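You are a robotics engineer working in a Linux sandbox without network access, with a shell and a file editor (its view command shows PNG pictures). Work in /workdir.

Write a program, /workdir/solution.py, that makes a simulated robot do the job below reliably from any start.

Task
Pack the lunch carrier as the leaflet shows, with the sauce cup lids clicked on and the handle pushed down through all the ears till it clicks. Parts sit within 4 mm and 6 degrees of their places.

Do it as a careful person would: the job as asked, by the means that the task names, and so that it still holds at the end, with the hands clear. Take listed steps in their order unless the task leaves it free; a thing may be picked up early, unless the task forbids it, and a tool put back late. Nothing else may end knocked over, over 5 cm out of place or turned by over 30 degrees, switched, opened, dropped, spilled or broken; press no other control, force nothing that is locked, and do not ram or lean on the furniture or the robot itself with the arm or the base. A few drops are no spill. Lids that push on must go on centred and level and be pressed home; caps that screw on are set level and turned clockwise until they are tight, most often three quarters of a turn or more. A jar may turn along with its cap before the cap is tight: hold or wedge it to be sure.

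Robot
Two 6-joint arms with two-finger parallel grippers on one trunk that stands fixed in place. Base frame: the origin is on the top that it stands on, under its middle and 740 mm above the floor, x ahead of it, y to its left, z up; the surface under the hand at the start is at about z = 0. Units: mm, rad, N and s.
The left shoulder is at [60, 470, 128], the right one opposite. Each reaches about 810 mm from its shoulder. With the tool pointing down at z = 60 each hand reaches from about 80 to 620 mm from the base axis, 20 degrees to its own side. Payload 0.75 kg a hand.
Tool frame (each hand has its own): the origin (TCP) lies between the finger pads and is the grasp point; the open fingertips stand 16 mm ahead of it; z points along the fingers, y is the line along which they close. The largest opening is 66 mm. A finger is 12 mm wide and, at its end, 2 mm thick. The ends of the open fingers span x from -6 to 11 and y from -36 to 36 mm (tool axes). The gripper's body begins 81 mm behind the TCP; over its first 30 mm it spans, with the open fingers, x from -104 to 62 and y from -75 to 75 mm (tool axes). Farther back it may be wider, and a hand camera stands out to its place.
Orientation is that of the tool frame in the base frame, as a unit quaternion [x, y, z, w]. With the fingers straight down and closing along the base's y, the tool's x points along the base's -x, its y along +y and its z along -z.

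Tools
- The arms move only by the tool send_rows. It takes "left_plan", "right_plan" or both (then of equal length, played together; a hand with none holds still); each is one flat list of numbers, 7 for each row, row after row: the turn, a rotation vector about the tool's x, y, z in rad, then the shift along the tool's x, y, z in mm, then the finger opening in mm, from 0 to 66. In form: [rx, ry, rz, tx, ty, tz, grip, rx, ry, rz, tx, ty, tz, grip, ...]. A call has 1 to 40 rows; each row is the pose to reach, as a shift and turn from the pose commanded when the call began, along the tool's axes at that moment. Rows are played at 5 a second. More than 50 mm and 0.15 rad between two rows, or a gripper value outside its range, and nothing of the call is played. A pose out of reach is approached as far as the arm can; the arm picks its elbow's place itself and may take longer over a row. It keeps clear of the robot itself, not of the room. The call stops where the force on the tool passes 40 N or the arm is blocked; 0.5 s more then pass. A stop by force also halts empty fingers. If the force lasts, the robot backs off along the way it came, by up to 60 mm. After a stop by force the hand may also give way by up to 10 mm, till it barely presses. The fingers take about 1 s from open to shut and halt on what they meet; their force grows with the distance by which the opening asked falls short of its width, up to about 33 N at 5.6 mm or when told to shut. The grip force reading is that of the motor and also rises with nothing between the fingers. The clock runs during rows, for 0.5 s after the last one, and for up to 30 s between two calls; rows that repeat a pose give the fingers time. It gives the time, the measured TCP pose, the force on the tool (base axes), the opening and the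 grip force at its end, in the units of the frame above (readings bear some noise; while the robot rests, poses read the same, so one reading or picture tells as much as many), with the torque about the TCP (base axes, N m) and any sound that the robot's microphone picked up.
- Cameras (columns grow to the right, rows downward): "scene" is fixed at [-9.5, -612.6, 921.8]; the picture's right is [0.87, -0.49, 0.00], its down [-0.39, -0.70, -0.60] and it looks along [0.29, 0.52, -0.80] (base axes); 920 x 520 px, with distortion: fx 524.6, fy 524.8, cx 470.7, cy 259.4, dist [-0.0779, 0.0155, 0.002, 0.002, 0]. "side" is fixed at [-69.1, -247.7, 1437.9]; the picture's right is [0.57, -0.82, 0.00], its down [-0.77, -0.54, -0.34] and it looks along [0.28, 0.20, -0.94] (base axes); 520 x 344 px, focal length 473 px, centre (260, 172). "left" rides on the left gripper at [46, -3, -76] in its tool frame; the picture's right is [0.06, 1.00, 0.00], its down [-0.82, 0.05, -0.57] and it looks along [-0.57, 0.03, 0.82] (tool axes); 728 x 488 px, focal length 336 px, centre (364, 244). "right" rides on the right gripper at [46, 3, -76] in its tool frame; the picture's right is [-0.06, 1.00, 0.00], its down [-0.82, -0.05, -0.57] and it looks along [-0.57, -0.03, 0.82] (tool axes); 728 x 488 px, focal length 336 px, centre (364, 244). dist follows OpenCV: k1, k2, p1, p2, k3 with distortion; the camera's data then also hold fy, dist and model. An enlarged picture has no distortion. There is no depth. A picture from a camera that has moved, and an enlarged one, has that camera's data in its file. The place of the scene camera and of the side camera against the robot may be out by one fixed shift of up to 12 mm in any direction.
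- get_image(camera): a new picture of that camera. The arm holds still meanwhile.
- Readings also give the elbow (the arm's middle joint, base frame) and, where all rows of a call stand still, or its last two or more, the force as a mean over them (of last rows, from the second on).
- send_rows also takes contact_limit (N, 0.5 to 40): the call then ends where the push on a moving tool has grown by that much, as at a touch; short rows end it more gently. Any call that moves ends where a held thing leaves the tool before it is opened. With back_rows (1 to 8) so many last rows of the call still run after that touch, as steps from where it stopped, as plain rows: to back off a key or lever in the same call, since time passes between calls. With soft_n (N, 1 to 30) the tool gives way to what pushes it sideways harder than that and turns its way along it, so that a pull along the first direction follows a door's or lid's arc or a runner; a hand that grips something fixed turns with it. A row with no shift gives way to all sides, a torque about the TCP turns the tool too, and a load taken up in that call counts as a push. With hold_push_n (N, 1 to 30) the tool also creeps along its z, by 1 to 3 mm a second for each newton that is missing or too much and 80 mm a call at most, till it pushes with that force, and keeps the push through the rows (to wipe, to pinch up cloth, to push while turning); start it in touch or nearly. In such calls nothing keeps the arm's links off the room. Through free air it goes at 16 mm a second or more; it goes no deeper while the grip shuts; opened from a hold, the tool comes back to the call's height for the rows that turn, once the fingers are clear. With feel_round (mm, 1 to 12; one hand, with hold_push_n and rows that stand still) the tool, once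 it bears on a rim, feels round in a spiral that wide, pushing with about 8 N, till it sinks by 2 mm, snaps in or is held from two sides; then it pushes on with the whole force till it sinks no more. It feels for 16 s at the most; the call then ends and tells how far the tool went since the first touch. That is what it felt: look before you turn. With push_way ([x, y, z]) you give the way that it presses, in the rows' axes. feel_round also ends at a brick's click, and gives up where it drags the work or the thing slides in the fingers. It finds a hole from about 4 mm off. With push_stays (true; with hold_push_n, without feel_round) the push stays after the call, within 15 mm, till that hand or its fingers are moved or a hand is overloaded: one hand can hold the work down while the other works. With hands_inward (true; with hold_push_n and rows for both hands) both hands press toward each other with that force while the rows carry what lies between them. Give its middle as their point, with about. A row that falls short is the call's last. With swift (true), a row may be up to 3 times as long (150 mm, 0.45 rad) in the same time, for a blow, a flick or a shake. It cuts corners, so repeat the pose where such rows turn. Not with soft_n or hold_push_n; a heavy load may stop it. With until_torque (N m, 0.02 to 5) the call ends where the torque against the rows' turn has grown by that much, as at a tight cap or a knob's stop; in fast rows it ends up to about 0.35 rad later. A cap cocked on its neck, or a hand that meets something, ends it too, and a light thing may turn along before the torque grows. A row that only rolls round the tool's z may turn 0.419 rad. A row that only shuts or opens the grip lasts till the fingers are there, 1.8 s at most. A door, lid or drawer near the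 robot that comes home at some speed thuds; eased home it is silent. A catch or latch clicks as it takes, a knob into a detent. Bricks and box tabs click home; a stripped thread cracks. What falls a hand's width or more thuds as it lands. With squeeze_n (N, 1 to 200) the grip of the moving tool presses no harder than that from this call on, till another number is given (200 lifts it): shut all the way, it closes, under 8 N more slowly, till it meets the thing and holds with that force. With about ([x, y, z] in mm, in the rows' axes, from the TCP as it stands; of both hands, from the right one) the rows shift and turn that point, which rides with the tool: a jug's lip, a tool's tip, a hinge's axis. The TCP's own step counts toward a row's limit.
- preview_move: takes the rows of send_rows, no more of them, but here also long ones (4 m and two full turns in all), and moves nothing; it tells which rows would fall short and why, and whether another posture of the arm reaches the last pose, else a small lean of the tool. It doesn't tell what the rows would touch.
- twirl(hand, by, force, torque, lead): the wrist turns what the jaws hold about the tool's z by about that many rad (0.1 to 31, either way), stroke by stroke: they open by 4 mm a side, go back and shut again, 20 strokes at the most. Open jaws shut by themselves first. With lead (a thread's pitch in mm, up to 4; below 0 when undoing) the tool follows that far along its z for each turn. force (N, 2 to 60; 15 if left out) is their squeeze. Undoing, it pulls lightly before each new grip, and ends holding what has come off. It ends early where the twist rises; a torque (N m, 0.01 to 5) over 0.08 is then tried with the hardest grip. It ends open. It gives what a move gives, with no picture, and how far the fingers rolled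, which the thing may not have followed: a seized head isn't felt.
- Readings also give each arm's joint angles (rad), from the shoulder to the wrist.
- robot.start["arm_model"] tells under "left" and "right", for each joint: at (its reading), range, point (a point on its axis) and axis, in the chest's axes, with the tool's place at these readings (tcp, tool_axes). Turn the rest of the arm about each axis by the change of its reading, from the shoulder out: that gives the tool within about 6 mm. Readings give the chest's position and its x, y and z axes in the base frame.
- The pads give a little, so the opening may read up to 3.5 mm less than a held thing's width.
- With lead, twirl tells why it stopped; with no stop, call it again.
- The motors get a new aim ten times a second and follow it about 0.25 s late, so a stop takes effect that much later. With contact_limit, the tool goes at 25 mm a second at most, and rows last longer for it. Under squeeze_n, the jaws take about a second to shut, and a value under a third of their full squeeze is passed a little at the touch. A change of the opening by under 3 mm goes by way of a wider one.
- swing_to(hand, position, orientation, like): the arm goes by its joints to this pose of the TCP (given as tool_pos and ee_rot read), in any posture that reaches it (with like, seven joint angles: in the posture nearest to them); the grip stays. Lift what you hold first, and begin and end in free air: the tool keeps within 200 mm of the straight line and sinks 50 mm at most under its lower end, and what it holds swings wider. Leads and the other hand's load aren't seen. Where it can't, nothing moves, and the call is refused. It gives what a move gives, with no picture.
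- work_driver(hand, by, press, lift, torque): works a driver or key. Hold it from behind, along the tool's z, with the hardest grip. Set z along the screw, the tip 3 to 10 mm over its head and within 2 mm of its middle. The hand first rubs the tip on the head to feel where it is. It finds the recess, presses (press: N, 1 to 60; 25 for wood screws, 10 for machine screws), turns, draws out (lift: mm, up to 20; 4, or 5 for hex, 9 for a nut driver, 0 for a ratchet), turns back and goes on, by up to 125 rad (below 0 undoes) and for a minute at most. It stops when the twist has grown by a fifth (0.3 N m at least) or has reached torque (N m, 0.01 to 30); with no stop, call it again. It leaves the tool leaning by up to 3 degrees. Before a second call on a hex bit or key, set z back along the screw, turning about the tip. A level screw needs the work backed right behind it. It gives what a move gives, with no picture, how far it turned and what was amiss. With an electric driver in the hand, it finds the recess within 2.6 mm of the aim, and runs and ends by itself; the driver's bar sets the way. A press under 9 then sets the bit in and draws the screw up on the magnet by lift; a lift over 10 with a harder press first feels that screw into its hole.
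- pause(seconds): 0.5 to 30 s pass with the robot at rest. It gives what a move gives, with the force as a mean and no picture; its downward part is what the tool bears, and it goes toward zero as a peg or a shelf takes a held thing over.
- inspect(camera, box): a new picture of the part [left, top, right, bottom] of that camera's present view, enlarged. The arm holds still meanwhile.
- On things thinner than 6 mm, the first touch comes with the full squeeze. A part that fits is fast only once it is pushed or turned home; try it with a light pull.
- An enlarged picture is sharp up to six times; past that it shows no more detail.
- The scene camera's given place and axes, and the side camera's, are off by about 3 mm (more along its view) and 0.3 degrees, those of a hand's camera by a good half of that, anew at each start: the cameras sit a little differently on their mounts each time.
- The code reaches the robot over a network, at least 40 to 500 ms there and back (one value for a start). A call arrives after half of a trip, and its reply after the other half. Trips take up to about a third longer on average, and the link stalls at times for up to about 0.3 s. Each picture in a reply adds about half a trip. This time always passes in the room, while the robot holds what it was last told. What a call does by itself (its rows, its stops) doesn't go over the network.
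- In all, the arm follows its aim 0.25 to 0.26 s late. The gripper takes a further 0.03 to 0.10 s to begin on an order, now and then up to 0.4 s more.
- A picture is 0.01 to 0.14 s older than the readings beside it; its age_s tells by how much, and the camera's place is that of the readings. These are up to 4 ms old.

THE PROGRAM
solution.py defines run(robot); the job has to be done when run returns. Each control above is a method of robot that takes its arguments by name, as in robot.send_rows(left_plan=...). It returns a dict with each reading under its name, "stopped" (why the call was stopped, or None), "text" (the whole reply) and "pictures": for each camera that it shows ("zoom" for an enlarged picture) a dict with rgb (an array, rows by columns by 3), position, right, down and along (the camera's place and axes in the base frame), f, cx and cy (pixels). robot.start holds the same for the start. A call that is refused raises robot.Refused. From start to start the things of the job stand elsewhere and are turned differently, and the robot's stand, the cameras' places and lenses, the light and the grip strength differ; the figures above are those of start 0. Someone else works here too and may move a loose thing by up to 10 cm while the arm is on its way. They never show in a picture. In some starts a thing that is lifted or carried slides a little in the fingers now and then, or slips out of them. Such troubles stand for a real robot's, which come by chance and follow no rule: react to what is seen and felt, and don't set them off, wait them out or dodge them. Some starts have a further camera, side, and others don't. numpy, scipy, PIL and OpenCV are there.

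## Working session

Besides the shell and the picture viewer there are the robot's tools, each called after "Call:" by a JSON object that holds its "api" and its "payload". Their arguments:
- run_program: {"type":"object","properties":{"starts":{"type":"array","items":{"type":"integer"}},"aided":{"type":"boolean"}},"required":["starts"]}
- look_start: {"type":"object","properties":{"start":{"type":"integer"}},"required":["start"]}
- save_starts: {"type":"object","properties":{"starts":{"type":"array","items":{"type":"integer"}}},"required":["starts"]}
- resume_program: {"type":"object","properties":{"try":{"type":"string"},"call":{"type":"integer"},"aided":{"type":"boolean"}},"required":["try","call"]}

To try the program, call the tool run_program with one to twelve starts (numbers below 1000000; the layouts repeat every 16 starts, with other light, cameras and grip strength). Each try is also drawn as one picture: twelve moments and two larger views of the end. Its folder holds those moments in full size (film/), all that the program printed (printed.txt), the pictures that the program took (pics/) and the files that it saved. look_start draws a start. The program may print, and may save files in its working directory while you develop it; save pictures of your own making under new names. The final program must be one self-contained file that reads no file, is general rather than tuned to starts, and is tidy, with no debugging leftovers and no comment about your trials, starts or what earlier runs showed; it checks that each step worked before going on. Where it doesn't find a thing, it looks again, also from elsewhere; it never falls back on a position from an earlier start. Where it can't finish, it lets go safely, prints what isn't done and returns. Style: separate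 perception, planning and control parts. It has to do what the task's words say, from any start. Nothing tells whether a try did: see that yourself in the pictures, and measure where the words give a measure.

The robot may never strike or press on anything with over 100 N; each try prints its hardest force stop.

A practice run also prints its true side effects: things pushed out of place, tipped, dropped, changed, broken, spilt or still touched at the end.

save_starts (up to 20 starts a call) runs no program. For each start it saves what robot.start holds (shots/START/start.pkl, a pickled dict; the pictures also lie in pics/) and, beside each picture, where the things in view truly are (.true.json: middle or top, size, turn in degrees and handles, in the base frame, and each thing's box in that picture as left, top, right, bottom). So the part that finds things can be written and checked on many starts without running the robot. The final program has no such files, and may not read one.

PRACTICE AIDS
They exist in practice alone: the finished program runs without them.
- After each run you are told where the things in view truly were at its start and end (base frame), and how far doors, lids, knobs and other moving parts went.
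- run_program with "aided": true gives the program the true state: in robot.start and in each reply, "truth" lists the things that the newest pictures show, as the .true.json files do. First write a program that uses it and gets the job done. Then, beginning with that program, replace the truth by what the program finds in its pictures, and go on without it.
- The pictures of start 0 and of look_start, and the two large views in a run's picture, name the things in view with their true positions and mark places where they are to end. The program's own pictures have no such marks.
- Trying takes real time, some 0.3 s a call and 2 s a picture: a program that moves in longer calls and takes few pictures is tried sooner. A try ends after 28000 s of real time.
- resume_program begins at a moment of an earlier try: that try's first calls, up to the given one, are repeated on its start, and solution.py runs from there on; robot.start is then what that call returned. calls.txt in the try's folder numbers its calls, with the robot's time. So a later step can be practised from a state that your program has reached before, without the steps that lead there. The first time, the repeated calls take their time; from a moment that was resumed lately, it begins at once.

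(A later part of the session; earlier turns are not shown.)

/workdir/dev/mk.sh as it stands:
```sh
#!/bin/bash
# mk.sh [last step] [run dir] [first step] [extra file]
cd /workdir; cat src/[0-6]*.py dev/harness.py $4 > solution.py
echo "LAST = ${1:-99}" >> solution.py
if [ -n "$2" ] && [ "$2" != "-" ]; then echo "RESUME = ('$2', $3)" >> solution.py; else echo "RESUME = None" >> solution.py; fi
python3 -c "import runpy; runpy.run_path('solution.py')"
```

View /workdir/view/a.png

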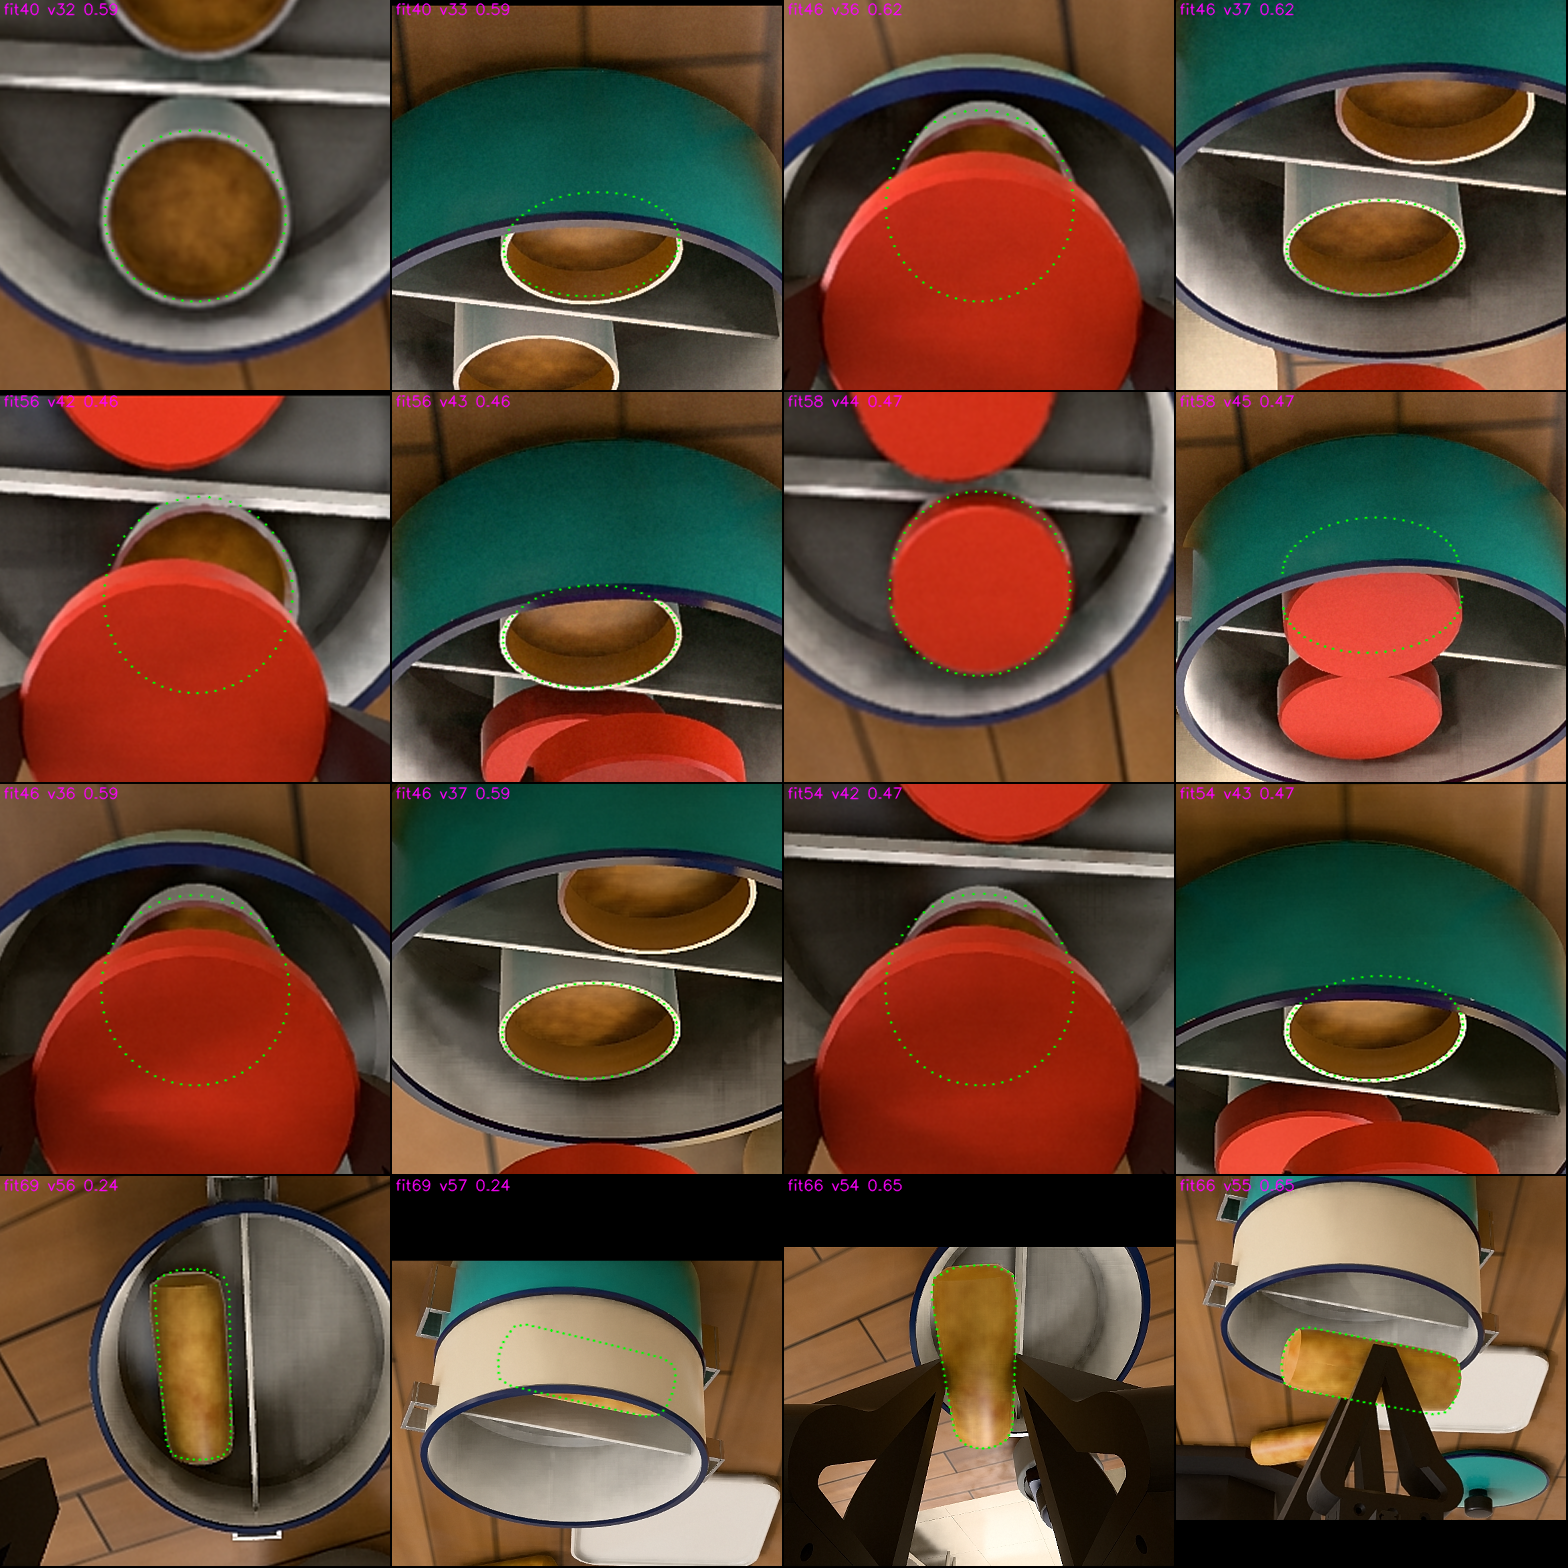

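```bash
cd /workdir && wc -l src/*.py dev/*.py dev/mk.sh && cat src/00_head.py src/05_sizes.py src/10_geometry.py
```

```text
    14 src/00_head.py
     9 src/05_sizes.py
   232 src/10_geometry.py
   236 src/20_table.py
   343 src/30_parts.py
    84 src/35_scene.py
   136 src/40_plan.py
   177 src/50_control.py
   223 src/60_job.py
    19 dev/a1.py
    16 dev/a10.py
    12 dev/a11.py
    15 dev/a12.py
    23 dev/a13.py
    25 dev/a14.py
    18 dev/a2.py
    14 dev/a3.py
    17 dev/a4.py
    10 dev/a5.py
    12 dev/a6.py
    12 dev/a7.py
    22 dev/a8.py
    25 dev/a9.py
    38 dev/base.py
    31 dev/e1.py
    39 dev/e2.py
    44 dev/e3.py
    21 dev/e4.py
    19 dev/e5.py
     9 dev/fv.py
    78 dev/harness.py
    26 dev/kin.py
    49 dev/lib0.py
    13 dev/mont.py
    86 dev/reg.py
    13 dev/replay.py
   599 dev/sol.py
    12 dev/t1.py
    24 dev/t2.py
    15 dev/t3.py
    12 dev/t4.py
    20 dev/t5.py
    14 dev/t6.py
    12 dev/t7.py
    14 dev/t8.py
     6 dev/t9.py
    12 dev/tile.py
     6 dev/mk.sh
  2906 total
"""Packs the lunch carrier in the leaflet's order with two soft, roughly calibrated arms.

The seams of the table top serve as a ruler: every hand picture is registered to them, which
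calibrates the arms as they work. Each part is looked at before it is gripped, in the hand and
after it is set down, and a step is repeated where it did not work.

Parts: geometry, perception, planning, control, the job. Units: mm, rad, N.
"""
import copy

import cv2
import numpy as np
from scipy.spatial.transform import Rotation

# The table and the gripper.
PLANK = 45.0
TABLE_AREA = (-60, 800, -750, 650)
WORK_AREA = (0, 600, -600, 600)
TIP = 16.0
OPEN = 66.0
FINGER_SECTIONS = [(16, (-1.5, 8.5), (0, 2)), (0, (-7, 12), (1.4, 10)), (-16, (-13, 15.5), (2.8, 17.5)),
                   (-36, (-20, 21), (4.5, 26.5)), (-48, (-25, 30), (6, 29.5)), (-62, (-25, 30), (7, 31))]


# ======================================================================================
# Geometry
# ======================================================================================

UP = np.array([0.0, 0.0, 1.0])


class Trouble(Exception):
    """A step did not work."""


def rot(vector):
    return Rotation.from_rotvec(vector).as_matrix()


def rotvec(matrix):
    return Rotation.from_matrix(matrix).as_rotvec()


def unit(v):
    return v / np.maximum(np.linalg.norm(v, axis=-1, keepdims=True), 1e-9)


def wrap(x, period=2 * np.pi):
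    return (x + period / 2) % period - period / 2


def heading(angle):
    return np.stack([np.cos(angle), np.sin(angle), 0.0 * angle], -1)


class Pose:
    """A rigid transform."""

    def __init__(self, p=(0, 0, 0), R=np.eye(3)):
        self.p = np.array(p, float)
        self.R = np.array(R, float)

    @staticmethod
    def flat(p, yaw=0.0):
        return Pose(p, rot(UP * yaw))

    def __matmul__(self, other):
        if isinstance(other, Pose):
            return Pose(self.p + self.R @ other.p, self.R @ other.R)
        return np.asarray(other, float) @ self.R.T + self.p

    @property
    def inv(self):
        return Pose(-self.p @ self.R, self.R.T)

    @property
    def yaw(self):
        return np.arctan2(self.R[1, 0], self.R[0, 0])

    @property
    def tilt(self):
        return np.arccos(np.clip(self.R[2, 2], -1, 1))

    def raised(self, height):
        return Pose(self.p + UP * height, self.R)

    def turned(self, angle):
        return Pose(self.p, self.R @ rot(UP * angle))

    def moved(self, twist):
        """Shifted by twist[:3] and turned about its own origin by twist[3:], in world axes."""
        return Pose(self.p + twist[:3], rot(twist[3:]) @ self.R)

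    def twist_to(self, other):
        return np.r_[other.p - self.p, rotvec(other.R @ self.R.T)]


def pointing(p, yaw, lean=0.0, toward=None):
    """A tool pose with the fingers down and the camera facing yaw; the fingers lean toward a heading."""
    toward = yaw if toward is None else toward
    return Pose(p, rot(heading(toward - np.pi / 2) * lean) @ rot(UP * yaw) @ np.diag([-1.0, 1.0, -1.0]))


def gap(a, b):
    """Distance of two poses seen from above."""
    return float(np.hypot(*(a.p - b.p)[:2]))


def robust_solve(residuals, x, prior, scales):
    """Least squares that ignores outliers; prior is the information matrix about x = 0.

    Gives the solution and the information that the residuals hold about it."""
    x = np.array(x, float)
    for scale in scales:
        r = residuals(x)
        J = np.stack([(residuals(x + d) - r) / 1e-5 for d in 1e-5 * np.eye(len(x))], 1)
        weighted = J.T / (scale * (1 + (r / scale) ** 2 / 4)) ** 2
        info = weighted @ J
        x -= np.linalg.solve(info + prior, weighted @ r + prior @ x)
    return x, info


class Chain:
    """The nominal kinematics of one arm."""

    JOINTS = [0, 1, 3, 4, 5, 6]

    def __init__(self, model, chest):
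        self.at = np.array(model["at"])[self.JOINTS]
        self.limits = np.array(model["range"])[self.JOINTS]
        self.points = np.array(model["point"])[self.JOINTS] + chest
        self.axes = unit(np.array(model["axis"])[self.JOINTS])
        self.home = Pose(np.add(model["tcp"], chest), rot(rotvec(np.transpose(model["tool_axes"]))))
        self.shoulder = self.points[1]

    def frames(self, q):
        """The tool's pose, and a point and the direction of each joint's axis."""
        link, points, axes = Pose(), [], []
        for point, axis, turn in zip(self.points, self.axes, rot(self.axes * (q - self.at)[:, None])):
            points.append(link @ point)
            axes.append(link.R @ axis)
            link = link @ Pose(point - turn @ point, turn)
        return link @ self.home, np.array(points), np.array(axes)

    def tool(self, q):
        return self.frames(q)[0]

    def jacobian(self, q):
        tool, points, axes = self.frames(q)
        return tool, np.vstack([np.cross(axes, tool.p - points).T, axes.T])

    def weight_torques(self, q):
        """Rough torques of the arm's own weight in N m."""
        tool, points, axes = self.frames(q)
        centres = np.array([points[0], 0.3 * points[1] + 0.7 * points[2], (points[2] + points[3]) / 2,
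                            (points[3] + points[4]) / 2, tool @ (0, 0, -160), tool @ (-10, 0, -100)])
        newtons = np.triu(np.tile([0.0, 7.8, 3.1, 4.0, 1.2, 5.9], (6, 1)))
        levers = newtons @ centres - newtons.sum(1)[:, None] * points
        return (axes * np.cross(UP, levers)).sum(1) / 1000

    def solve(self, pose, q):
        """Joint angles near q that reach the pose, or None."""
        q = np.array(q, float)
        for _ in range(25):
            tool, J = self.jacobian(q)
            step = np.linalg.lstsq(J, tool.twist_to(pose), rcond=None)[0]
            size = np.abs(step).max()
            q += step * min(1.0, 0.5 / max(size, 1e-9))
            if size < 1e-4:
                return q
        return None

    def posture(self, pose):
        """Joint angles with the elbow up and the wrist unflipped that reach the pose, or None."""
        wrist = pose @ (self.home.inv @ self.points[4]) - self.shoulder
        if np.linalg.norm(wrist) > np.linalg.norm(np.diff(self.points[[1, 2, 4]], axis=0), axis=1).sum() - 8:
            return None
        at_home = self.points[4] - self.shoulder
        swing = np.arctan2(wrist[1], wrist[0]) - np.arctan2(at_home[1], at_home[0])
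        q = np.array([self.at[0] + swing * self.axes[0, 2], 0.0, 1.7, 0.0, 1.3, 0.0])
        tool, _, axes = self.frames(q)
        q[5] = np.arctan2(axes[5] @ np.cross(tool.R[:, 0], pose.R[:, 0]), tool.R[:, 0] @ pose.R[:, 0])
        q = self.solve(pose, q)
        return None if q is None or self.margin(wrap(q)) < 0.05 else wrap(q)

    def margin(self, q):
        return min((q - self.limits[:, 0]).min(), (self.limits[:, 1] - q).min())


class Calibration:
    """Where an arm's tool and camera truly are, learnt from registered pictures.

    Unknowns, six each: joint offsets, joint sag, the camera's mount and the arm's foot."""

    SPREAD = np.r_[0.015, 0.015, 0.015, 0.05, 0.05, 0.05, 1e-6, 0.001, 0.001, 0.01, 0.01, 0.01,
                   1.7, 1.7, 1.7, 0.005, 0.005, 0.005, 10, 10, 4, 0.008, 0.008, 0.008]
    NOISE = np.diag(np.r_[[0.2] * 3, [0.0008] * 3] ** 2)

    def __init__(self, chain, mount):
        self.chain = chain
        self.given_mount = mount
        self.x = np.zeros(24)
        self.covariance = np.diag(self.SPREAD ** 2)
        self.fixes = []

    def _foot(self, x):
        return Pose(self.chain.points[0]).moved(x[18:]) @ Pose(-self.chain.points[0])

    def _bend(self, q, x):
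        return x[:6] + x[6:12] * self.chain.weight_torques(q)

    def mount(self, x=None):
        return self.given_mount.moved((self.x if x is None else x)[12:18])

    def tool(self, q, x=None):
        x = self.x if x is None else x
        return self._foot(x) @ self.chain.tool(q + self._bend(q, x))

    def joints(self, pose, near=None):
        """The joint readings at which the tool truly has this pose, or None."""
        local = self._foot(self.x).inv @ pose
        q = self.chain.posture(local) if near is None else self.chain.solve(local, near + self.x[:6])
        return None if q is None else q - self._bend(q - self._bend(q - self.x[:6], self.x), self.x)

    def _camera_and_slope(self, q):
        camera = self.tool(q) @ self.mount()
        tried = [self.x + d for d in np.diag(self.SPREAD * 1e-3)]
        slope = np.stack([camera.twist_to(self.tool(q, x) @ self.mount(x)) for x in tried], 1)
        return camera, slope / (self.SPREAD * 1e-3)

    def expect_camera(self, q):
        """The camera's pose and its covariance."""
        camera, slope = self._camera_and_slope(q)
        return camera, slope @ self.covariance @ slope.T + 4 * self.NOISE

    def learn(self, q, camera, covariance):
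        """Takes in that the camera was seen at this pose while the joints read q."""
        self.fixes.append({"q": q, "camera": camera, "info": np.linalg.inv(covariance + self.NOISE)})
        early = len(self.fixes) <= 8
        for _ in range(2 if early else 1):
            for fix in self.fixes if early else self.fixes[-1:]:
                expected, fix["slope"] = self._camera_and_slope(fix["q"])
                fix["value"] = expected.twist_to(fix["camera"]) + fix["slope"] @ self.x
            weights = np.ones(len(self.fixes))
            for _ in range(4):
                info, pull = np.diag(self.SPREAD ** -2.0), np.zeros(24)
                for weight, fix in zip(weights, self.fixes):
                    gain = weight * fix["slope"].T @ fix["info"]
                    info += gain @ fix["slope"]
                    pull += gain @ fix["value"]
                self.covariance = np.linalg.inv(info)
                self.x = self.covariance @ pull
                misses = [fix["value"] - fix["slope"] @ self.x for fix in self.fixes]
                weights = [1 / (1 + m @ fix["info"] @ m / 25) for m, fix in zip(misses, self.fixes)]
```

```bash
cd /workdir && cat src/20_table.py src/30_parts.py
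```

```text
# ======================================================================================
# Perception: pictures and the table
# ======================================================================================

def ramp(x, zero, one):
    return np.clip((x - zero) / (one - zero), 0, 1)


def finger_points(opening):
    """Corners of both fingers in the tool frame, as an array [finger, point, axis]."""
    one = np.array([(x, opening / 2 + y, z) for z, xs, ys in FINGER_SECTIONS for x in xs for y in ys])
    return np.stack([one, one * (1, -1, 1)])


class View:
    """A picture with its camera's pose."""

    def __init__(self, picture):
        self.rgb = np.asarray(picture["rgb"])
        self.size = np.array(self.rgb.shape[1::-1])
        self.focal = np.array([picture["f"], picture.get("fy", picture["f"])], float)
        self.centre = np.array([picture["cx"], picture["cy"]]) - 0.5
        axes = np.stack([picture["right"], picture["down"], picture["along"]], 1)
        self.pose = Pose(picture["position"], rot(rotvec(axes)))
        self.free = np.ones(self.rgb.shape[:2], np.uint8)
        self.wood = None
        self.tones = {}

    def within(self, frame):
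        """The same picture with its camera's pose told in another frame."""
        other = copy.copy(self)
        other.pose = frame.inv @ self.pose
        return other

    def project(self, points):
        local = self.pose.inv @ points
        return self.centre + self.focal * local[..., :2] / np.maximum(local[..., 2:], 0.1)

    def read(self, image, pixels):
        """The image's values at a 2-D array of pixels, and which of these are in sight."""
        pixels = pixels.astype(np.float32)
        return (cv2.remap(image, pixels, None, cv2.INTER_LINEAR, borderMode=cv2.BORDER_REPLICATE),
                cv2.remap(self.free, pixels, None, cv2.INTER_NEAREST) > 0)

    def hide(self, points, border=5):
        """Marks what lies behind a convex body as out of sight."""
        hull = cv2.convexHull(np.clip(self.project(points), -9000, 9000).astype(np.int32))
        cv2.fillConvexPoly(self.free, hull, 0)
        cv2.polylines(self.free, [hull], True, 0, 2 * border)

    def hide_fingers(self, tool, opening):
        for finger in tool @ finger_points(opening):
            for i in range(0, len(finger) - 4, 4):
                self.hide(finger[i:i + 8])

    def box_around(self, points):
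        """The part of the picture that shows these points, for an enlargement."""
        pixels = np.clip(self.project(points), 0, self.size)
        low, high = pixels.min(0), pixels.max(0)
        half = self.size / 2 * np.clip(((high - low) / self.size).max(), 1 / 6, 0.9)
        middle = np.clip((low + high) / 2, half, self.size - half)
        return [int(v) for v in np.r_[middle - half, middle + half]]


def meet_level(camera, directions, z=0.0):
    rays = directions @ camera.R.T
    return camera.p + rays * (z - camera.p[2]) / np.minimum(rays[..., 2:], -1e-3)


def level_grid(area, z, step):
    """Points [x index, y index, axis] that cover area = (x0, x1, y0, y1) at a height."""
    x, y = np.meshgrid(np.arange(area[0], area[1], step), np.arange(area[2], area[3], step), indexing="ij")
    return np.stack([x, y, np.full(x.shape, float(z))], -1)


def top_view(view, image, area, z, step, coarsest):
    """The image as seen from straight above, where a pixel spans less than coarsest mm.

    Gives the grid, the values and where they are valid, or None if nothing is in sight."""
    def sample(grid):
        values, seen = view.read(image, view.project(grid))
        span = ((grid - view.pose.p) ** 2).sum(-1) / max(view.pose.p[2] - z, 1.0) / view.focal[0]
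        return grid, values, seen & (span < coarsest)

    grid, _, seen = sample(level_grid(area, z, 10.0))
    if seen.sum() < 9:
        return None
    low, high = grid[seen].min(0) - 10, grid[seen].max(0) + 10
    return sample(level_grid((low[0], high[0], low[1], high[1]), z, step))


def find_seams(view):
    """Camera rays to the dark lines along and across the planks; also notes the wood's colour."""
    nothing = [np.zeros((0, 3))] * 2
    top = top_view(view, cv2.GaussianBlur(view.rgb.astype(np.float32), (0, 0), 0.6), TABLE_AREA, 0, 1.0, 3.5)
    if top is None:
        return nothing
    grid, image, seen = top
    log = np.log(image + 8)
    smooth = cv2.GaussianBlur(log, (0, 0), 1.5)
    warm, yellow = smooth[..., 0] - smooth[..., 1], smooth[..., 1] - smooth[..., 2]
    brown = seen & (warm > 0.27) & (warm < 0.7) & (yellow > 0.35) & (yellow < 1.35) & (image[..., 0] > 45)
    if brown.sum() < 1500:
        return nothing
    wood = view.wood = np.median(smooth[brown], 0)
    bare = (seen & (abs(warm - wood[0] + wood[1]) < 0.13) & (abs(yellow - wood[1] + wood[2]) < 0.35)
            & (smooth[..., 0] > wood[0] - 0.9))
    bare = cv2.erode(bare.astype(np.uint8), np.ones((9, 9), np.uint8), borderValue=0) > 0
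    grey = cv2.GaussianBlur(log[..., :2].mean(-1), (0, 0), 1.4)
    rays = []
    for axis, blur in enumerate([(3, 0.1), (0.1, 3)]):
        line = cv2.GaussianBlur(grey, (0, 0), sigmaX=blur[0], sigmaY=blur[1])
        curve = np.roll(line, 1, axis) + np.roll(line, -1, axis) - 2 * line
        depth = np.minimum(np.roll(line, 4, axis), np.roll(line, -4, axis)) - line
        after, before = np.roll(curve, -1, axis), np.roll(curve, 1, axis)
        peak = bare & (curve > after) & (curve >= before) & (depth > 0.045)
        points = grid[peak]
        points[:, axis] += 0.5 * (after - before)[peak] / (2 * curve - after - before)[peak]
        rays.append(unit(view.pose.inv @ points))
    return rays


def thinned(rows, count):
    return rows[np.linspace(0, len(rows) - 1, count).astype(int)] if len(rows) > count else rows


def off_nearest(x, marks):
    if len(marks) == 0:
        return np.full(x.shape, 1e3)
    return x - marks[np.abs(x[..., None] - marks).argmin(-1)]


class Table:
    """The seams between the planks, mapped from enlarged pictures of one fixed camera."""

    def __init__(self, views):
        rays = [find_seams(view) for view in views]
        along, across = (np.vstack([r[i] for r in rays]) for i in (0, 1))
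        if len(along) < 500:
            raise Trouble("the seams of the table are not to be seen")
        given = views[0].pose
        middle = np.array([300.0, 0.0, 0.0])
        few = thinned(along, 4000)

        def camera(x):
            return Pose(middle + rot(x[2:]) @ (given.p - middle) * (1 + x[1]), rot(x[2:]) @ given.R)

        def rhythm(x):
            return np.exp(2j * np.pi * meet_level(camera(x), few)[:, 0] / PLANK).mean()

        tried = np.arange(-0.05, 0.051, 0.005)
        x = max((np.array([0, scale, 0, 0, yaw]) for scale in tried for yaw in tried), key=lambda x: abs(rhythm(x)))
        x[0] = np.angle(rhythm(x)) * PLANK / (2 * np.pi)
        x, _ = robust_solve(lambda x: wrap(meet_level(camera(x), few)[:, 0] - x[0], PLANK), x,
                            1e-6 * np.eye(5), [3, 3, 2, 1, 1, 1])
        self.camera = camera(x)
        self.wood = np.median([view.wood for view in views if view.wood is not None], 0)
        for view in views:
            view.pose, view.wood = self.camera, self.wood
        self.seams = x[0] + PLANK * np.arange(-3, 20)
        xs = meet_level(self.camera, along)[:, 0]
        for i, seam in enumerate(self.seams):
            near = xs[abs(xs - seam) < 1.5]
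            if len(near) > 60:
                self.seams[i] = np.median(near)
        self.ends, self.end_planks = np.zeros(0), []
        self._add_ends(meet_level(self.camera, across))

    def _add_ends(self, points):
        """Notes the rows of plank ends among these points, and which planks end there."""
        for _ in range(12):
            points = points[abs(off_nearest(points[:, 1], self.ends)) > 6]
            if len(points) < 50:
                return
            ys = np.sort(points[:, 1])
            y = ys[np.argmax(np.searchsorted(ys, ys + 0.7) - np.searchsorted(ys, ys - 0.7))]
            row = abs(points[:, 1] - y) < 0.9
            planks = np.flatnonzero(np.bincount(np.searchsorted(self.seams, points[row, 0])) > 22)
            if len(planks) >= 2 and np.ptp(planks) >= 2:
                self.ends = np.r_[self.ends, np.median(points[row, 1])]
                self.end_planks.append(planks)
            points = points[~row]

    def _search(self, start, along, across, covariance):
        """A coarse camera pose for an arm that is not calibrated yet."""
        steps = np.radians(np.arange(-10, 10.1, 1.25))
        turns = np.stack(np.meshgrid(steps, steps, steps), -1).reshape(-1, 3)
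        shifts = turns @ np.linalg.solve(covariance[3:, 3:], covariance[3:, :3])
        rays = np.einsum("nij,kj->nki", rot(turns), thinned(along, 250) @ start.R.T)
        reach = -rays[..., 0] / rays[..., 2]
        prior, best = np.linalg.inv(covariance + np.diag(np.r_[[9.0] * 3, [1e-4] * 3])), (-np.inf, None)
        for dz in (-16, -8, 0, 8, 16):
            places = start.p + shifts + UP * dz
            rhythm = np.exp(2j * np.pi * (places[:, :1] + reach * places[:, 2:] - self.seams[10]) / PLANK).mean(1)
            twists = np.c_[places - start.p, turns]
            twists[:, 0] -= np.angle(rhythm) * PLANK / (2 * np.pi)
            scores = abs(rhythm) - 0.002 * ((twists @ prior) * twists).sum(1)
            if scores.max() > best[0]:
                best = scores.max(), twists[scores.argmax()]
        x, _ = robust_solve(lambda x: self._misses(start.moved(x), along, across[:0]), best[1], prior,
                            [3, 3, 2, 1, 0.5, 0.3])
        points = meet_level(start.moved(x), across)

        def support(shift):
            planks = np.searchsorted(self.seams, points[:, 0] + shift[0])
            hits = sum(((abs(points[:, 1] + shift[1] - y) < 1.2) * (0.3 + np.isin(planks, there))).sum()
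                       for y, there in zip(self.ends, self.end_planks))
            return hits - 1.5 * (x + shift) @ prior @ (x + shift)

        return x + max((np.array([dx, dy, 0, 0, 0, 0]) for dx in (-PLANK, 0, PLANK)
                        for dy in np.arange(-45.0, 45.0)), key=support)

    def _misses(self, camera, along, across):
        points = meet_level(camera, np.vstack([along, across]))
        misses = np.r_[off_nearest(points[:len(along), 0], self.seams), off_nearest(points[len(along):, 1], self.ends)]
        return misses / np.hypot(1, ((points - camera.p) ** 2).sum(1) / camera.p[2] / 480)

    def register(self, view, covariance):
        """Corrects the view's pose by the seams in it. Gives its new covariance, or None."""
        start = view.pose
        along, across = find_seams(view)
        if len(along) < 200:
            return None
        along, across = thinned(along, 700), thinned(across, 200)
        unsure = np.trace(covariance[3:, 3:]) > 0.012 ** 2 or np.trace(covariance[:3, :3]) > 4 ** 2
        for coarse in [True] if unsure else [False, True]:
            x = self._search(start, along, across, covariance) if coarse else np.zeros(6)
            loose = np.linalg.inv(9 * covariance)
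            x, info = robust_solve(lambda x: self._misses(start.moved(x), along, across), x, loose,
                                   [2, 2, 1, 1, 0.5, 0.3, 0.2, 0.15, 0.15])
            if np.mean(abs(self._misses(start.moved(x), along, across[:0])) < 0.3) > 0.55:
                view.pose = start.moved(x)
                return np.linalg.inv(info / 10 + loose)
        return None

# ======================================================================================
# Perception: the parts
# ======================================================================================

def tone(view, name):
    """One of the picture's features as an image with values of about 0 to 1."""
    if name not in view.tones:
        r, g, b = cv2.split(cv2.GaussianBlur(view.rgb.astype(np.float32), (0, 0), 0.7) + 8)
        wr, wg, wb = np.exp(view.wood)

        def redder():
            return (r - g) / np.maximum(r - b, 0.3 * (wr - wb)) - (wr - wg) / (wr - wb)

        view.tones[name] = {
            "light": lambda: g / wg,
            "steel": lambda: b / wg,
            "navy": lambda: ramp(b / r, 0.65, 1.0) * ramp(g / wg, 1.1, 0.75),
            "pale": lambda: ramp(abs(np.log(r / b)), 0.7, 0.4) * ramp(g / wg, 0.6, 0.9),
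            "red": lambda: ramp((r - 1.7 * g + 0.7 * b) / r, 0.3, 0.7),
            "teal": lambda: ramp((g - r) / wg, 0.1, 0.6),
            "yellow": lambda: ramp(redder(), -0.12, -0.2) * ramp(b / g, 0.6, 0.4),
            "rosewood": lambda: ramp(redder(), 0.03, 0.11) * ramp(redder(), 0.38, 0.3) * ramp(b / r, 0.75, 0.6),
            "crust": lambda: ramp((r + 2 * g - 3 * b) / (wr + 2 * wg - 3 * wb), 0.95, 1.6),
        }[name]().astype(np.float32)
    return view.tones[name]


class Edge:
    """A stretch of a part's outline: a thin line of a tone, or the border of an area of it.

    The tone lies to the left of the tangents; a border is shifted to the right by swell."""

    def __init__(self, points, tangents, name, line=0.0, swell=0.0, least=0.15):
        self.points, self.tangents = points, np.broadcast_to(tangents, points.shape)
        self.name, self.line, self.swell, self.least = name, line, swell, least

    @staticmethod
    def circle(radius, z, name, count=90, **more):
        angles = np.linspace(0, 2 * np.pi, count, endpoint=False)
        return Edge(radius * heading(angles) + z * UP, heading(angles + np.pi / 2), name, **more)

    @staticmethod
    def strokes(ends, name, count=6, **more):
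        ends = np.array(ends, float)
        points = np.linspace(ends[:, 0], ends[:, 1], count, axis=1).reshape(-1, 3)
        return Edge(points, np.repeat(unit(ends[:, 1] - ends[:, 0]), count, 0), name, **more)

    @staticmethod
    def silhouette(body, eye, name, count=70, **more):
        """The outline of a convex cloud of points as seen from the eye."""
        along = unit(body.mean(0) - eye)
        right = unit(np.cross(along, (0.6, 0.8, 0.01)))
        flat = (body - eye) @ np.c_[right, np.cross(right, along)] / ((body - eye) @ along)[:, None]
        corners = cv2.convexHull((1000 * flat).astype(np.float32), returnPoints=False)[:, 0]
        corners = np.r_[corners, corners[0]]
        run = np.r_[0, np.cumsum(np.linalg.norm(np.diff(flat[corners], axis=0), axis=1))]
        at = np.interp(np.linspace(0, run[-1], count, endpoint=False), run, np.arange(len(run)))
        sides = np.diff(body[corners], axis=0)[at.astype(int)]
        return Edge(body[corners[at.astype(int)]] + sides * (at % 1)[:, None], unit(sides), name, **more)

    def only(self, keep):
        return Edge(self.points[keep], self.tangents[keep], self.name, self.line, self.swell, self.least)

    def match(self, pose, view, reach):
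        """Looks for the edge within reach mm of its expected place.

        Gives rows of (part point, normal and offset of the plane it was seen in), scaled by their
        precision, and how many points were in sight."""
        world = pose @ self.points
        ahead = (view.pose.inv @ world)[:, 2] > 20
        if not ahead.any():
            return np.zeros((0, 7)), 0
        world, tangents = world[ahead], self.tangents[ahead] @ pose.R.T
        rays = world - view.pose.p
        distance = np.linalg.norm(rays, axis=1, keepdims=True)
        across = unit(np.cross(rays, tangents))
        pixel = float(np.median(distance)) / view.focal[0]
        step = max(pixel / 2, 0.1)
        side = int(round(max(self.line + pixel, 1.3 * pixel, 0.5) / step))
        offsets = step * np.arange(-int(reach / step) - side - 1, int(reach / step) + side + 2)
        probes = world[:, None] + across[:, None] * (offsets + self.swell)[:, None]
        values, seen = view.read(tone(view, self.name), view.project(probes))
        values = cv2.blur(values, (side // 2 * 2 + 1, 1))
        before, middle, after = values[:, :-2 * side], values[:, side:-side], values[:, 2 * side:]
        response = middle - (before + after) / 2 - abs(before - after) / 3 if self.line else before - after
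        offsets = offsets[side:-side]
        best = 1 + (response * (1 - 0.4 * (offsets / offsets[-1]) ** 2))[:, 1:-1].argmax(1)
        low, top, high = (response[np.arange(len(best)), best + i] for i in (-1, 0, 1))
        found = offsets[best] + step * np.clip(0.5 * (high - low) / np.maximum(2 * top - low - high, 1e-6), -1, 1)
        normals = unit(np.cross(rays + across * found[:, None], tangents))
        planes = np.c_[normals, normals @ view.pose.p] / np.hypot(0.15 + distance / 2500, 0.3 * pixel)
        seen = seen.all(1)
        good = seen & (top > self.least) & (abs(found) < reach)
        return np.c_[self.points[ahead], planes][good], int(seen.sum())


def fit_outline(shape, pose, views, spread, reaches=(5.0, 2.5, 1.5)):
    """Fits a shape's outline to the pictures; spread is the doubt about its pose, as a twist.

    Gives the pose, the share of the outline in sight that agrees with it, and the pose's covariance."""
    prior, x = np.diag(np.array(spread, float) ** -2.0), np.zeros(6)
    for reach in reaches:
        now = pose.moved(x)
        matches = [edge.match(now, view, reach) for view in views for edge in shape.outline(now.inv @ view.pose.p)]
        matches = [(rows, count) for rows, count in matches if count]
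        if sum(len(rows) for rows, _ in matches) < 12:
            return pose, 0.0, np.linalg.inv(prior)
        rows = np.vstack([rows for rows, _ in matches])

        def misses(x):
            return (pose.moved(x) @ rows[:, :3] * rows[:, 3:6]).sum(1) - rows[:, 6]

        x, info = robust_solve(misses, x, 4 * prior, [2 * reach, reach, reach / 1.5, reach / 1.5])
    share = (abs(misses(x)) < 2.5).sum() / sum(count for _, count in matches)
    return pose.moved(x), share, np.linalg.inv(info / 4 + prior)


class Map:
    """Pictures laid over each other as seen from above, at the height of a part's telling feature."""

    def __init__(self, views, area, z, step):
        self.step = step
        self.grid = level_grid(np.add(area, (-70, 70, -70, 70)), z, step).astype(np.float32)
        self.layers = []
        for view in views:
            pixels = view.project(self.grid).astype(np.float32)
            span = ((self.grid - view.pose.p) ** 2).sum(-1) / max(view.pose.p[2] - z, 1.0) / view.focal[0]
            weight = view.read(view.free, pixels)[1] * ramp(span, 1.8 + step, 1.2).astype(np.float32)
            self.layers.append((view, pixels, weight))
        self.weight = sum(weight for _, _, weight in self.layers)
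        self.seen = (self.weight > 0.1).astype(np.float32)

    def tone(self, name, prepare=lambda image: image):
        total = sum(weight * prepare(view.read(tone(view, name), pixels)[0]) for view, pixels, weight in self.layers)
        return total / (self.weight + 0.03 * min(len(self.layers), 12))

    def offsets(self, reach):
        steps = self.step * np.arange(-int(reach / self.step) - 1, int(reach / self.step) + 2)
        return np.meshgrid(steps, steps, indexing="ij")

    def mean(self, image, mask, least=0.55):
        """The image's mean under a sliding mask, lessened where little of the mask is in sight."""
        kernel = (mask / mask.sum()).astype(np.float32)
        total, seen = (cv2.filter2D(a, -1, kernel, borderType=cv2.BORDER_CONSTANT) for a in (image * self.seen, self.seen))
        return total / np.maximum(seen, least)

    def ring(self, image, inner, outer, least=0.55):
        radius = np.hypot(*self.offsets(outer))
        return self.mean(image, (radius >= inner) & (radius <= outer), least)

    def bar(self, image, length, width, border):
        """How well a bar of this size stands out at its best turn, and that turn."""
        x, y = self.offsets(np.hypot(length, width) / 2 + 3 * border)
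        turns, scores = np.radians(np.arange(0, 180, 12)), []
        for turn in turns:
            out = np.maximum(abs(x * np.cos(turn) + y * np.sin(turn)) - length / 2,
                             abs(y * np.cos(turn) - x * np.sin(turn)) - width / 2)
            scores.append(self.mean(image, out < 0, 0.8) - self.mean(image, abs(out - 1.5 * border) < border / 2, 0.3))
        return np.max(scores, 0), turns[np.argmax(scores, 0)]


def widened(image):
    return cv2.dilate(image, cv2.getStructuringElement(cv2.MORPH_CROSS, (3, 3)))


def thin_lines(image):
    lines = cv2.morphologyEx(image, cv2.MORPH_TOPHAT, cv2.getStructuringElement(cv2.MORPH_ELLIPSE, (7, 7)))
    return widened(ramp(lines, 0.08, 0.25))


class Shape:
    """What a kind of part looks like. Its origin is the middle of its foot.

    score() tells where a map at the height level, with cells step mm wide, shows it (above least);
    outline() gives the edges that a camera sees from a place in the part's own frame."""

    step, least = 2.0, 0.4
    round = False
    foot, foot_doubt = 0.0, 0.2

    def hull(self):
        return np.vstack([Edge.circle(self.radius, z, "", 12).points for z in (0, self.height)])

    def columns(self):
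        """Upright cylinders that enclose the part, as rows of x, y, top and radius."""
        return np.array([[0, 0, self.height, self.radius]])

    def turn(self, pose, views):
        return pose


class Tin(Shape):
    """A tin; its x axis runs through the ears."""

    radius, height, level = 62.0, 52.0, 51.0
    RIM, BEAD, FLOOR, PITCH, DIVIDER, EAR = 59.25, 1.75, 6.0, 47.5, 36.5, 42.0

    def __init__(self, colour, divided=True):
        self.colour, self.divided = colour, divided

    def score(self, chart):
        navy = chart.tone("navy", widened)
        rim = chart.ring(navy, 58, 60.5, 0.45) - chart.ring(navy, 49, 53, 0.2)
        return rim * ramp(chart.ring(chart.tone("pale"), 50, 55, 0.2), 0.2, 0.5), None

    def columns(self):
        return np.array([[0, 0, self.height, self.radius], [60, 0, self.EAR, 14], [-60, 0, self.EAR, 14]])

    def _clear_of_wall(self, points, eye):
        on_rim = points + (eye - points) * (self.level - points[:, 2:]) / (eye[2] - points[:, 2:])
        return np.hypot(*on_rim[:, :2].T)

    def marks(self, eye):
        """The edges that tell how the tin is turned."""
        bars = [[(68.6, -8, self.EAR), (68.6, 8, self.EAR)]] + [[(62.5, y, self.EAR), (66.5, y, self.EAR)] for y in (-10.2, 10.2)]
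        ears = Edge.strokes(np.vstack([bars, np.multiply(bars, (-1, -1, 1))]), "steel", line=1.0, least=0.08)
        edges = [ears.only(self._clear_of_wall(ears.points, eye) > 62.5)]
        if self.divided:
            wall = Edge.strokes([[(-53, 0, self.DIVIDER), (53, 0, self.DIVIDER)]], "light", 40, line=1.0, least=0.03)
            edges.append(wall.only(self._clear_of_wall(wall.points, eye) < 55))
        return edges

    def outline(self, eye):
        return [Edge.circle(self.RIM, 50.9, "light", swell=-self.BEAD)] + self.marks(eye)

    def turn(self, pose, views):
        """The pose turned about the tin's axis to where its marks show best."""
        def strength(turned, view):
            total = 0.0
            for edge in self.marks(turned.inv @ view.pose.p):
                if len(edge.points):
                    sides = edge.points[:, None] + np.cross(edge.tangents, UP)[:, None] * np.array([[-3], [0], [3]])
                    values, seen = view.read(tone(view, edge.name), view.project(turned @ sides))
                    lines = values[:, 1] - 0.75 * values[:, ::2].max(1) - 0.25 * values[:, ::2].min(1)
                    total += (np.clip(lines, -0.05, 0.2) * seen.all(1)).sum()
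            return total

        tried = [pose.turned(turn) for turn in np.radians(np.arange(-90, 90, 1.5))]
        return max(tried, key=lambda turned: sum(strength(turned, view) for view in views))

    def likeness(self, pose, views):
        """How much of the wall in sight has this tin's colour."""
        total, count = 0.0, 1
        for view in views:
            wall, eye = Edge.circle(59, 26, self.colour).points, pose.inv @ view.pose.p
            wall = wall[((eye - wall)[:, :2] * wall[:, :2]).sum(1) > 59 * 0.25 * eye[2]]
            if len(wall):
                values, seen = view.read(tone(view, self.colour), view.project(pose @ wall)[None])
                total, count = total + values[seen].sum(), count + seen.sum()
        return total / count


class Cup(Shape):
    radius, height, level, step, round = 22.0, 31.0, 31.0, 1.0, True

    def score(self, chart):
        lines = chart.tone("steel", thin_lines)
        return chart.ring(lines, 20.7, 21.9, 0.7) - 1.5 * chart.ring(lines, 0, 16, 0.2), None

    def outline(self, eye):
        return [Edge.circle(21.3, self.height, "steel", 60, line=0.7, least=0.08)]


class CupLid(Shape):
    radius, height, level, round = 25.0, 11.5, 7.0, True

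    def score(self, chart):
        red = chart.tone("red")
        return chart.ring(red, 0, 23, 0.7) - chart.ring(red, 29, 36, 0.2), None

    def outline(self, eye):
        top, foot = (Edge.circle(self.radius, z, "red", 60) for z in (self.height - 0.5, 0.5))
        facing = top.points[:, :2] @ eye[:2] > self.radius ** 2
        return [top.only(~facing), foot.only(facing)]


class TinLid(Shape):
    radius, height, level, round = 61.0, 34.0, 10.0, True

    def score(self, chart):
        teal = chart.tone("teal")
        return chart.ring(teal, 25, 57) - chart.ring(teal, 63, 70, 0.2), None

    def outline(self, eye):
        return [Edge.circle(59.0, 7.3, "teal")]


def spindle(stations, z, flatness=1.0):
    """Points on a round body along the x axis; stations are (x, radius) for one half of it."""
    angles = np.linspace(0, 2 * np.pi, 32, endpoint=False)
    return np.array([(sign * x, radius * np.cos(a), z + flatness * radius * np.sin(a))
                     for x, radius in stations for sign in (-1, 1) for a in angles])


class Roll(Shape):
    """A spring roll; its x axis runs along it."""

    radius, height, level, foot_doubt = 38.0, 25.0, 14.0, 3.0
    BODY = spindle([(10, 15), (31, 14.8), (35.5, 13), (38, 6)], 12.5, 25 / 30)

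    def columns(self):
        return np.array([[x, 0, self.height, 17] for x in (-24, 0, 24)])

    def score(self, chart):
        return chart.bar(chart.tone("crust"), 68, 22, 8)

    def outline(self, eye):
        return [Edge.silhouette(self.BODY, eye, "crust")]


class Handle(Shape):
    """The carrier's handle; its origin lies between the tips of its legs and its x axis runs through them."""

    radius, height, level, least, foot = 66.0, 194.0, 184.5, 0.35, 10.0
    GRIP = spindle([(0, 9.5), (25, 9.2), (52, 7.5)], level)

    def hull(self):
        return np.array([(x, y, z) for x in (-66, 66) for y in (-7, 7) for z in (0, 100, self.height)], float)

    def columns(self):
        return np.array([[x, 0, self.height, 16] for x in np.linspace(-56, 56, 6)])

    def score(self, chart):
        return chart.bar(chart.tone("rosewood"), 104, 15, 8)

    def outline(self, eye):
        return [Edge.silhouette(self.GRIP, eye, "rosewood")]


def candidates(shape, views, area=WORK_AREA, foot=0.0):
    """Poses at which the pictures show the shape, each with its score, the likeliest first."""
    chart = Map(views, area, foot + shape.level, shape.step)
    score, turns = shape.score(chart)
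    x, y = chart.grid[..., 0], chart.grid[..., 1]
    score = score * ((x > area[0]) & (x < area[1]) & (y > area[2]) & (y < area[3]))
    found = []
    while score.max() > shape.least:
        at = np.unravel_index(score.argmax(), score.shape)
        found.append((score[at], Pose.flat((x[at], y[at], foot), 0.0 if turns is None else turns[at])))
        score = score * (np.hypot(x - x[at], y - y[at]) > shape.radius)
    return found
```

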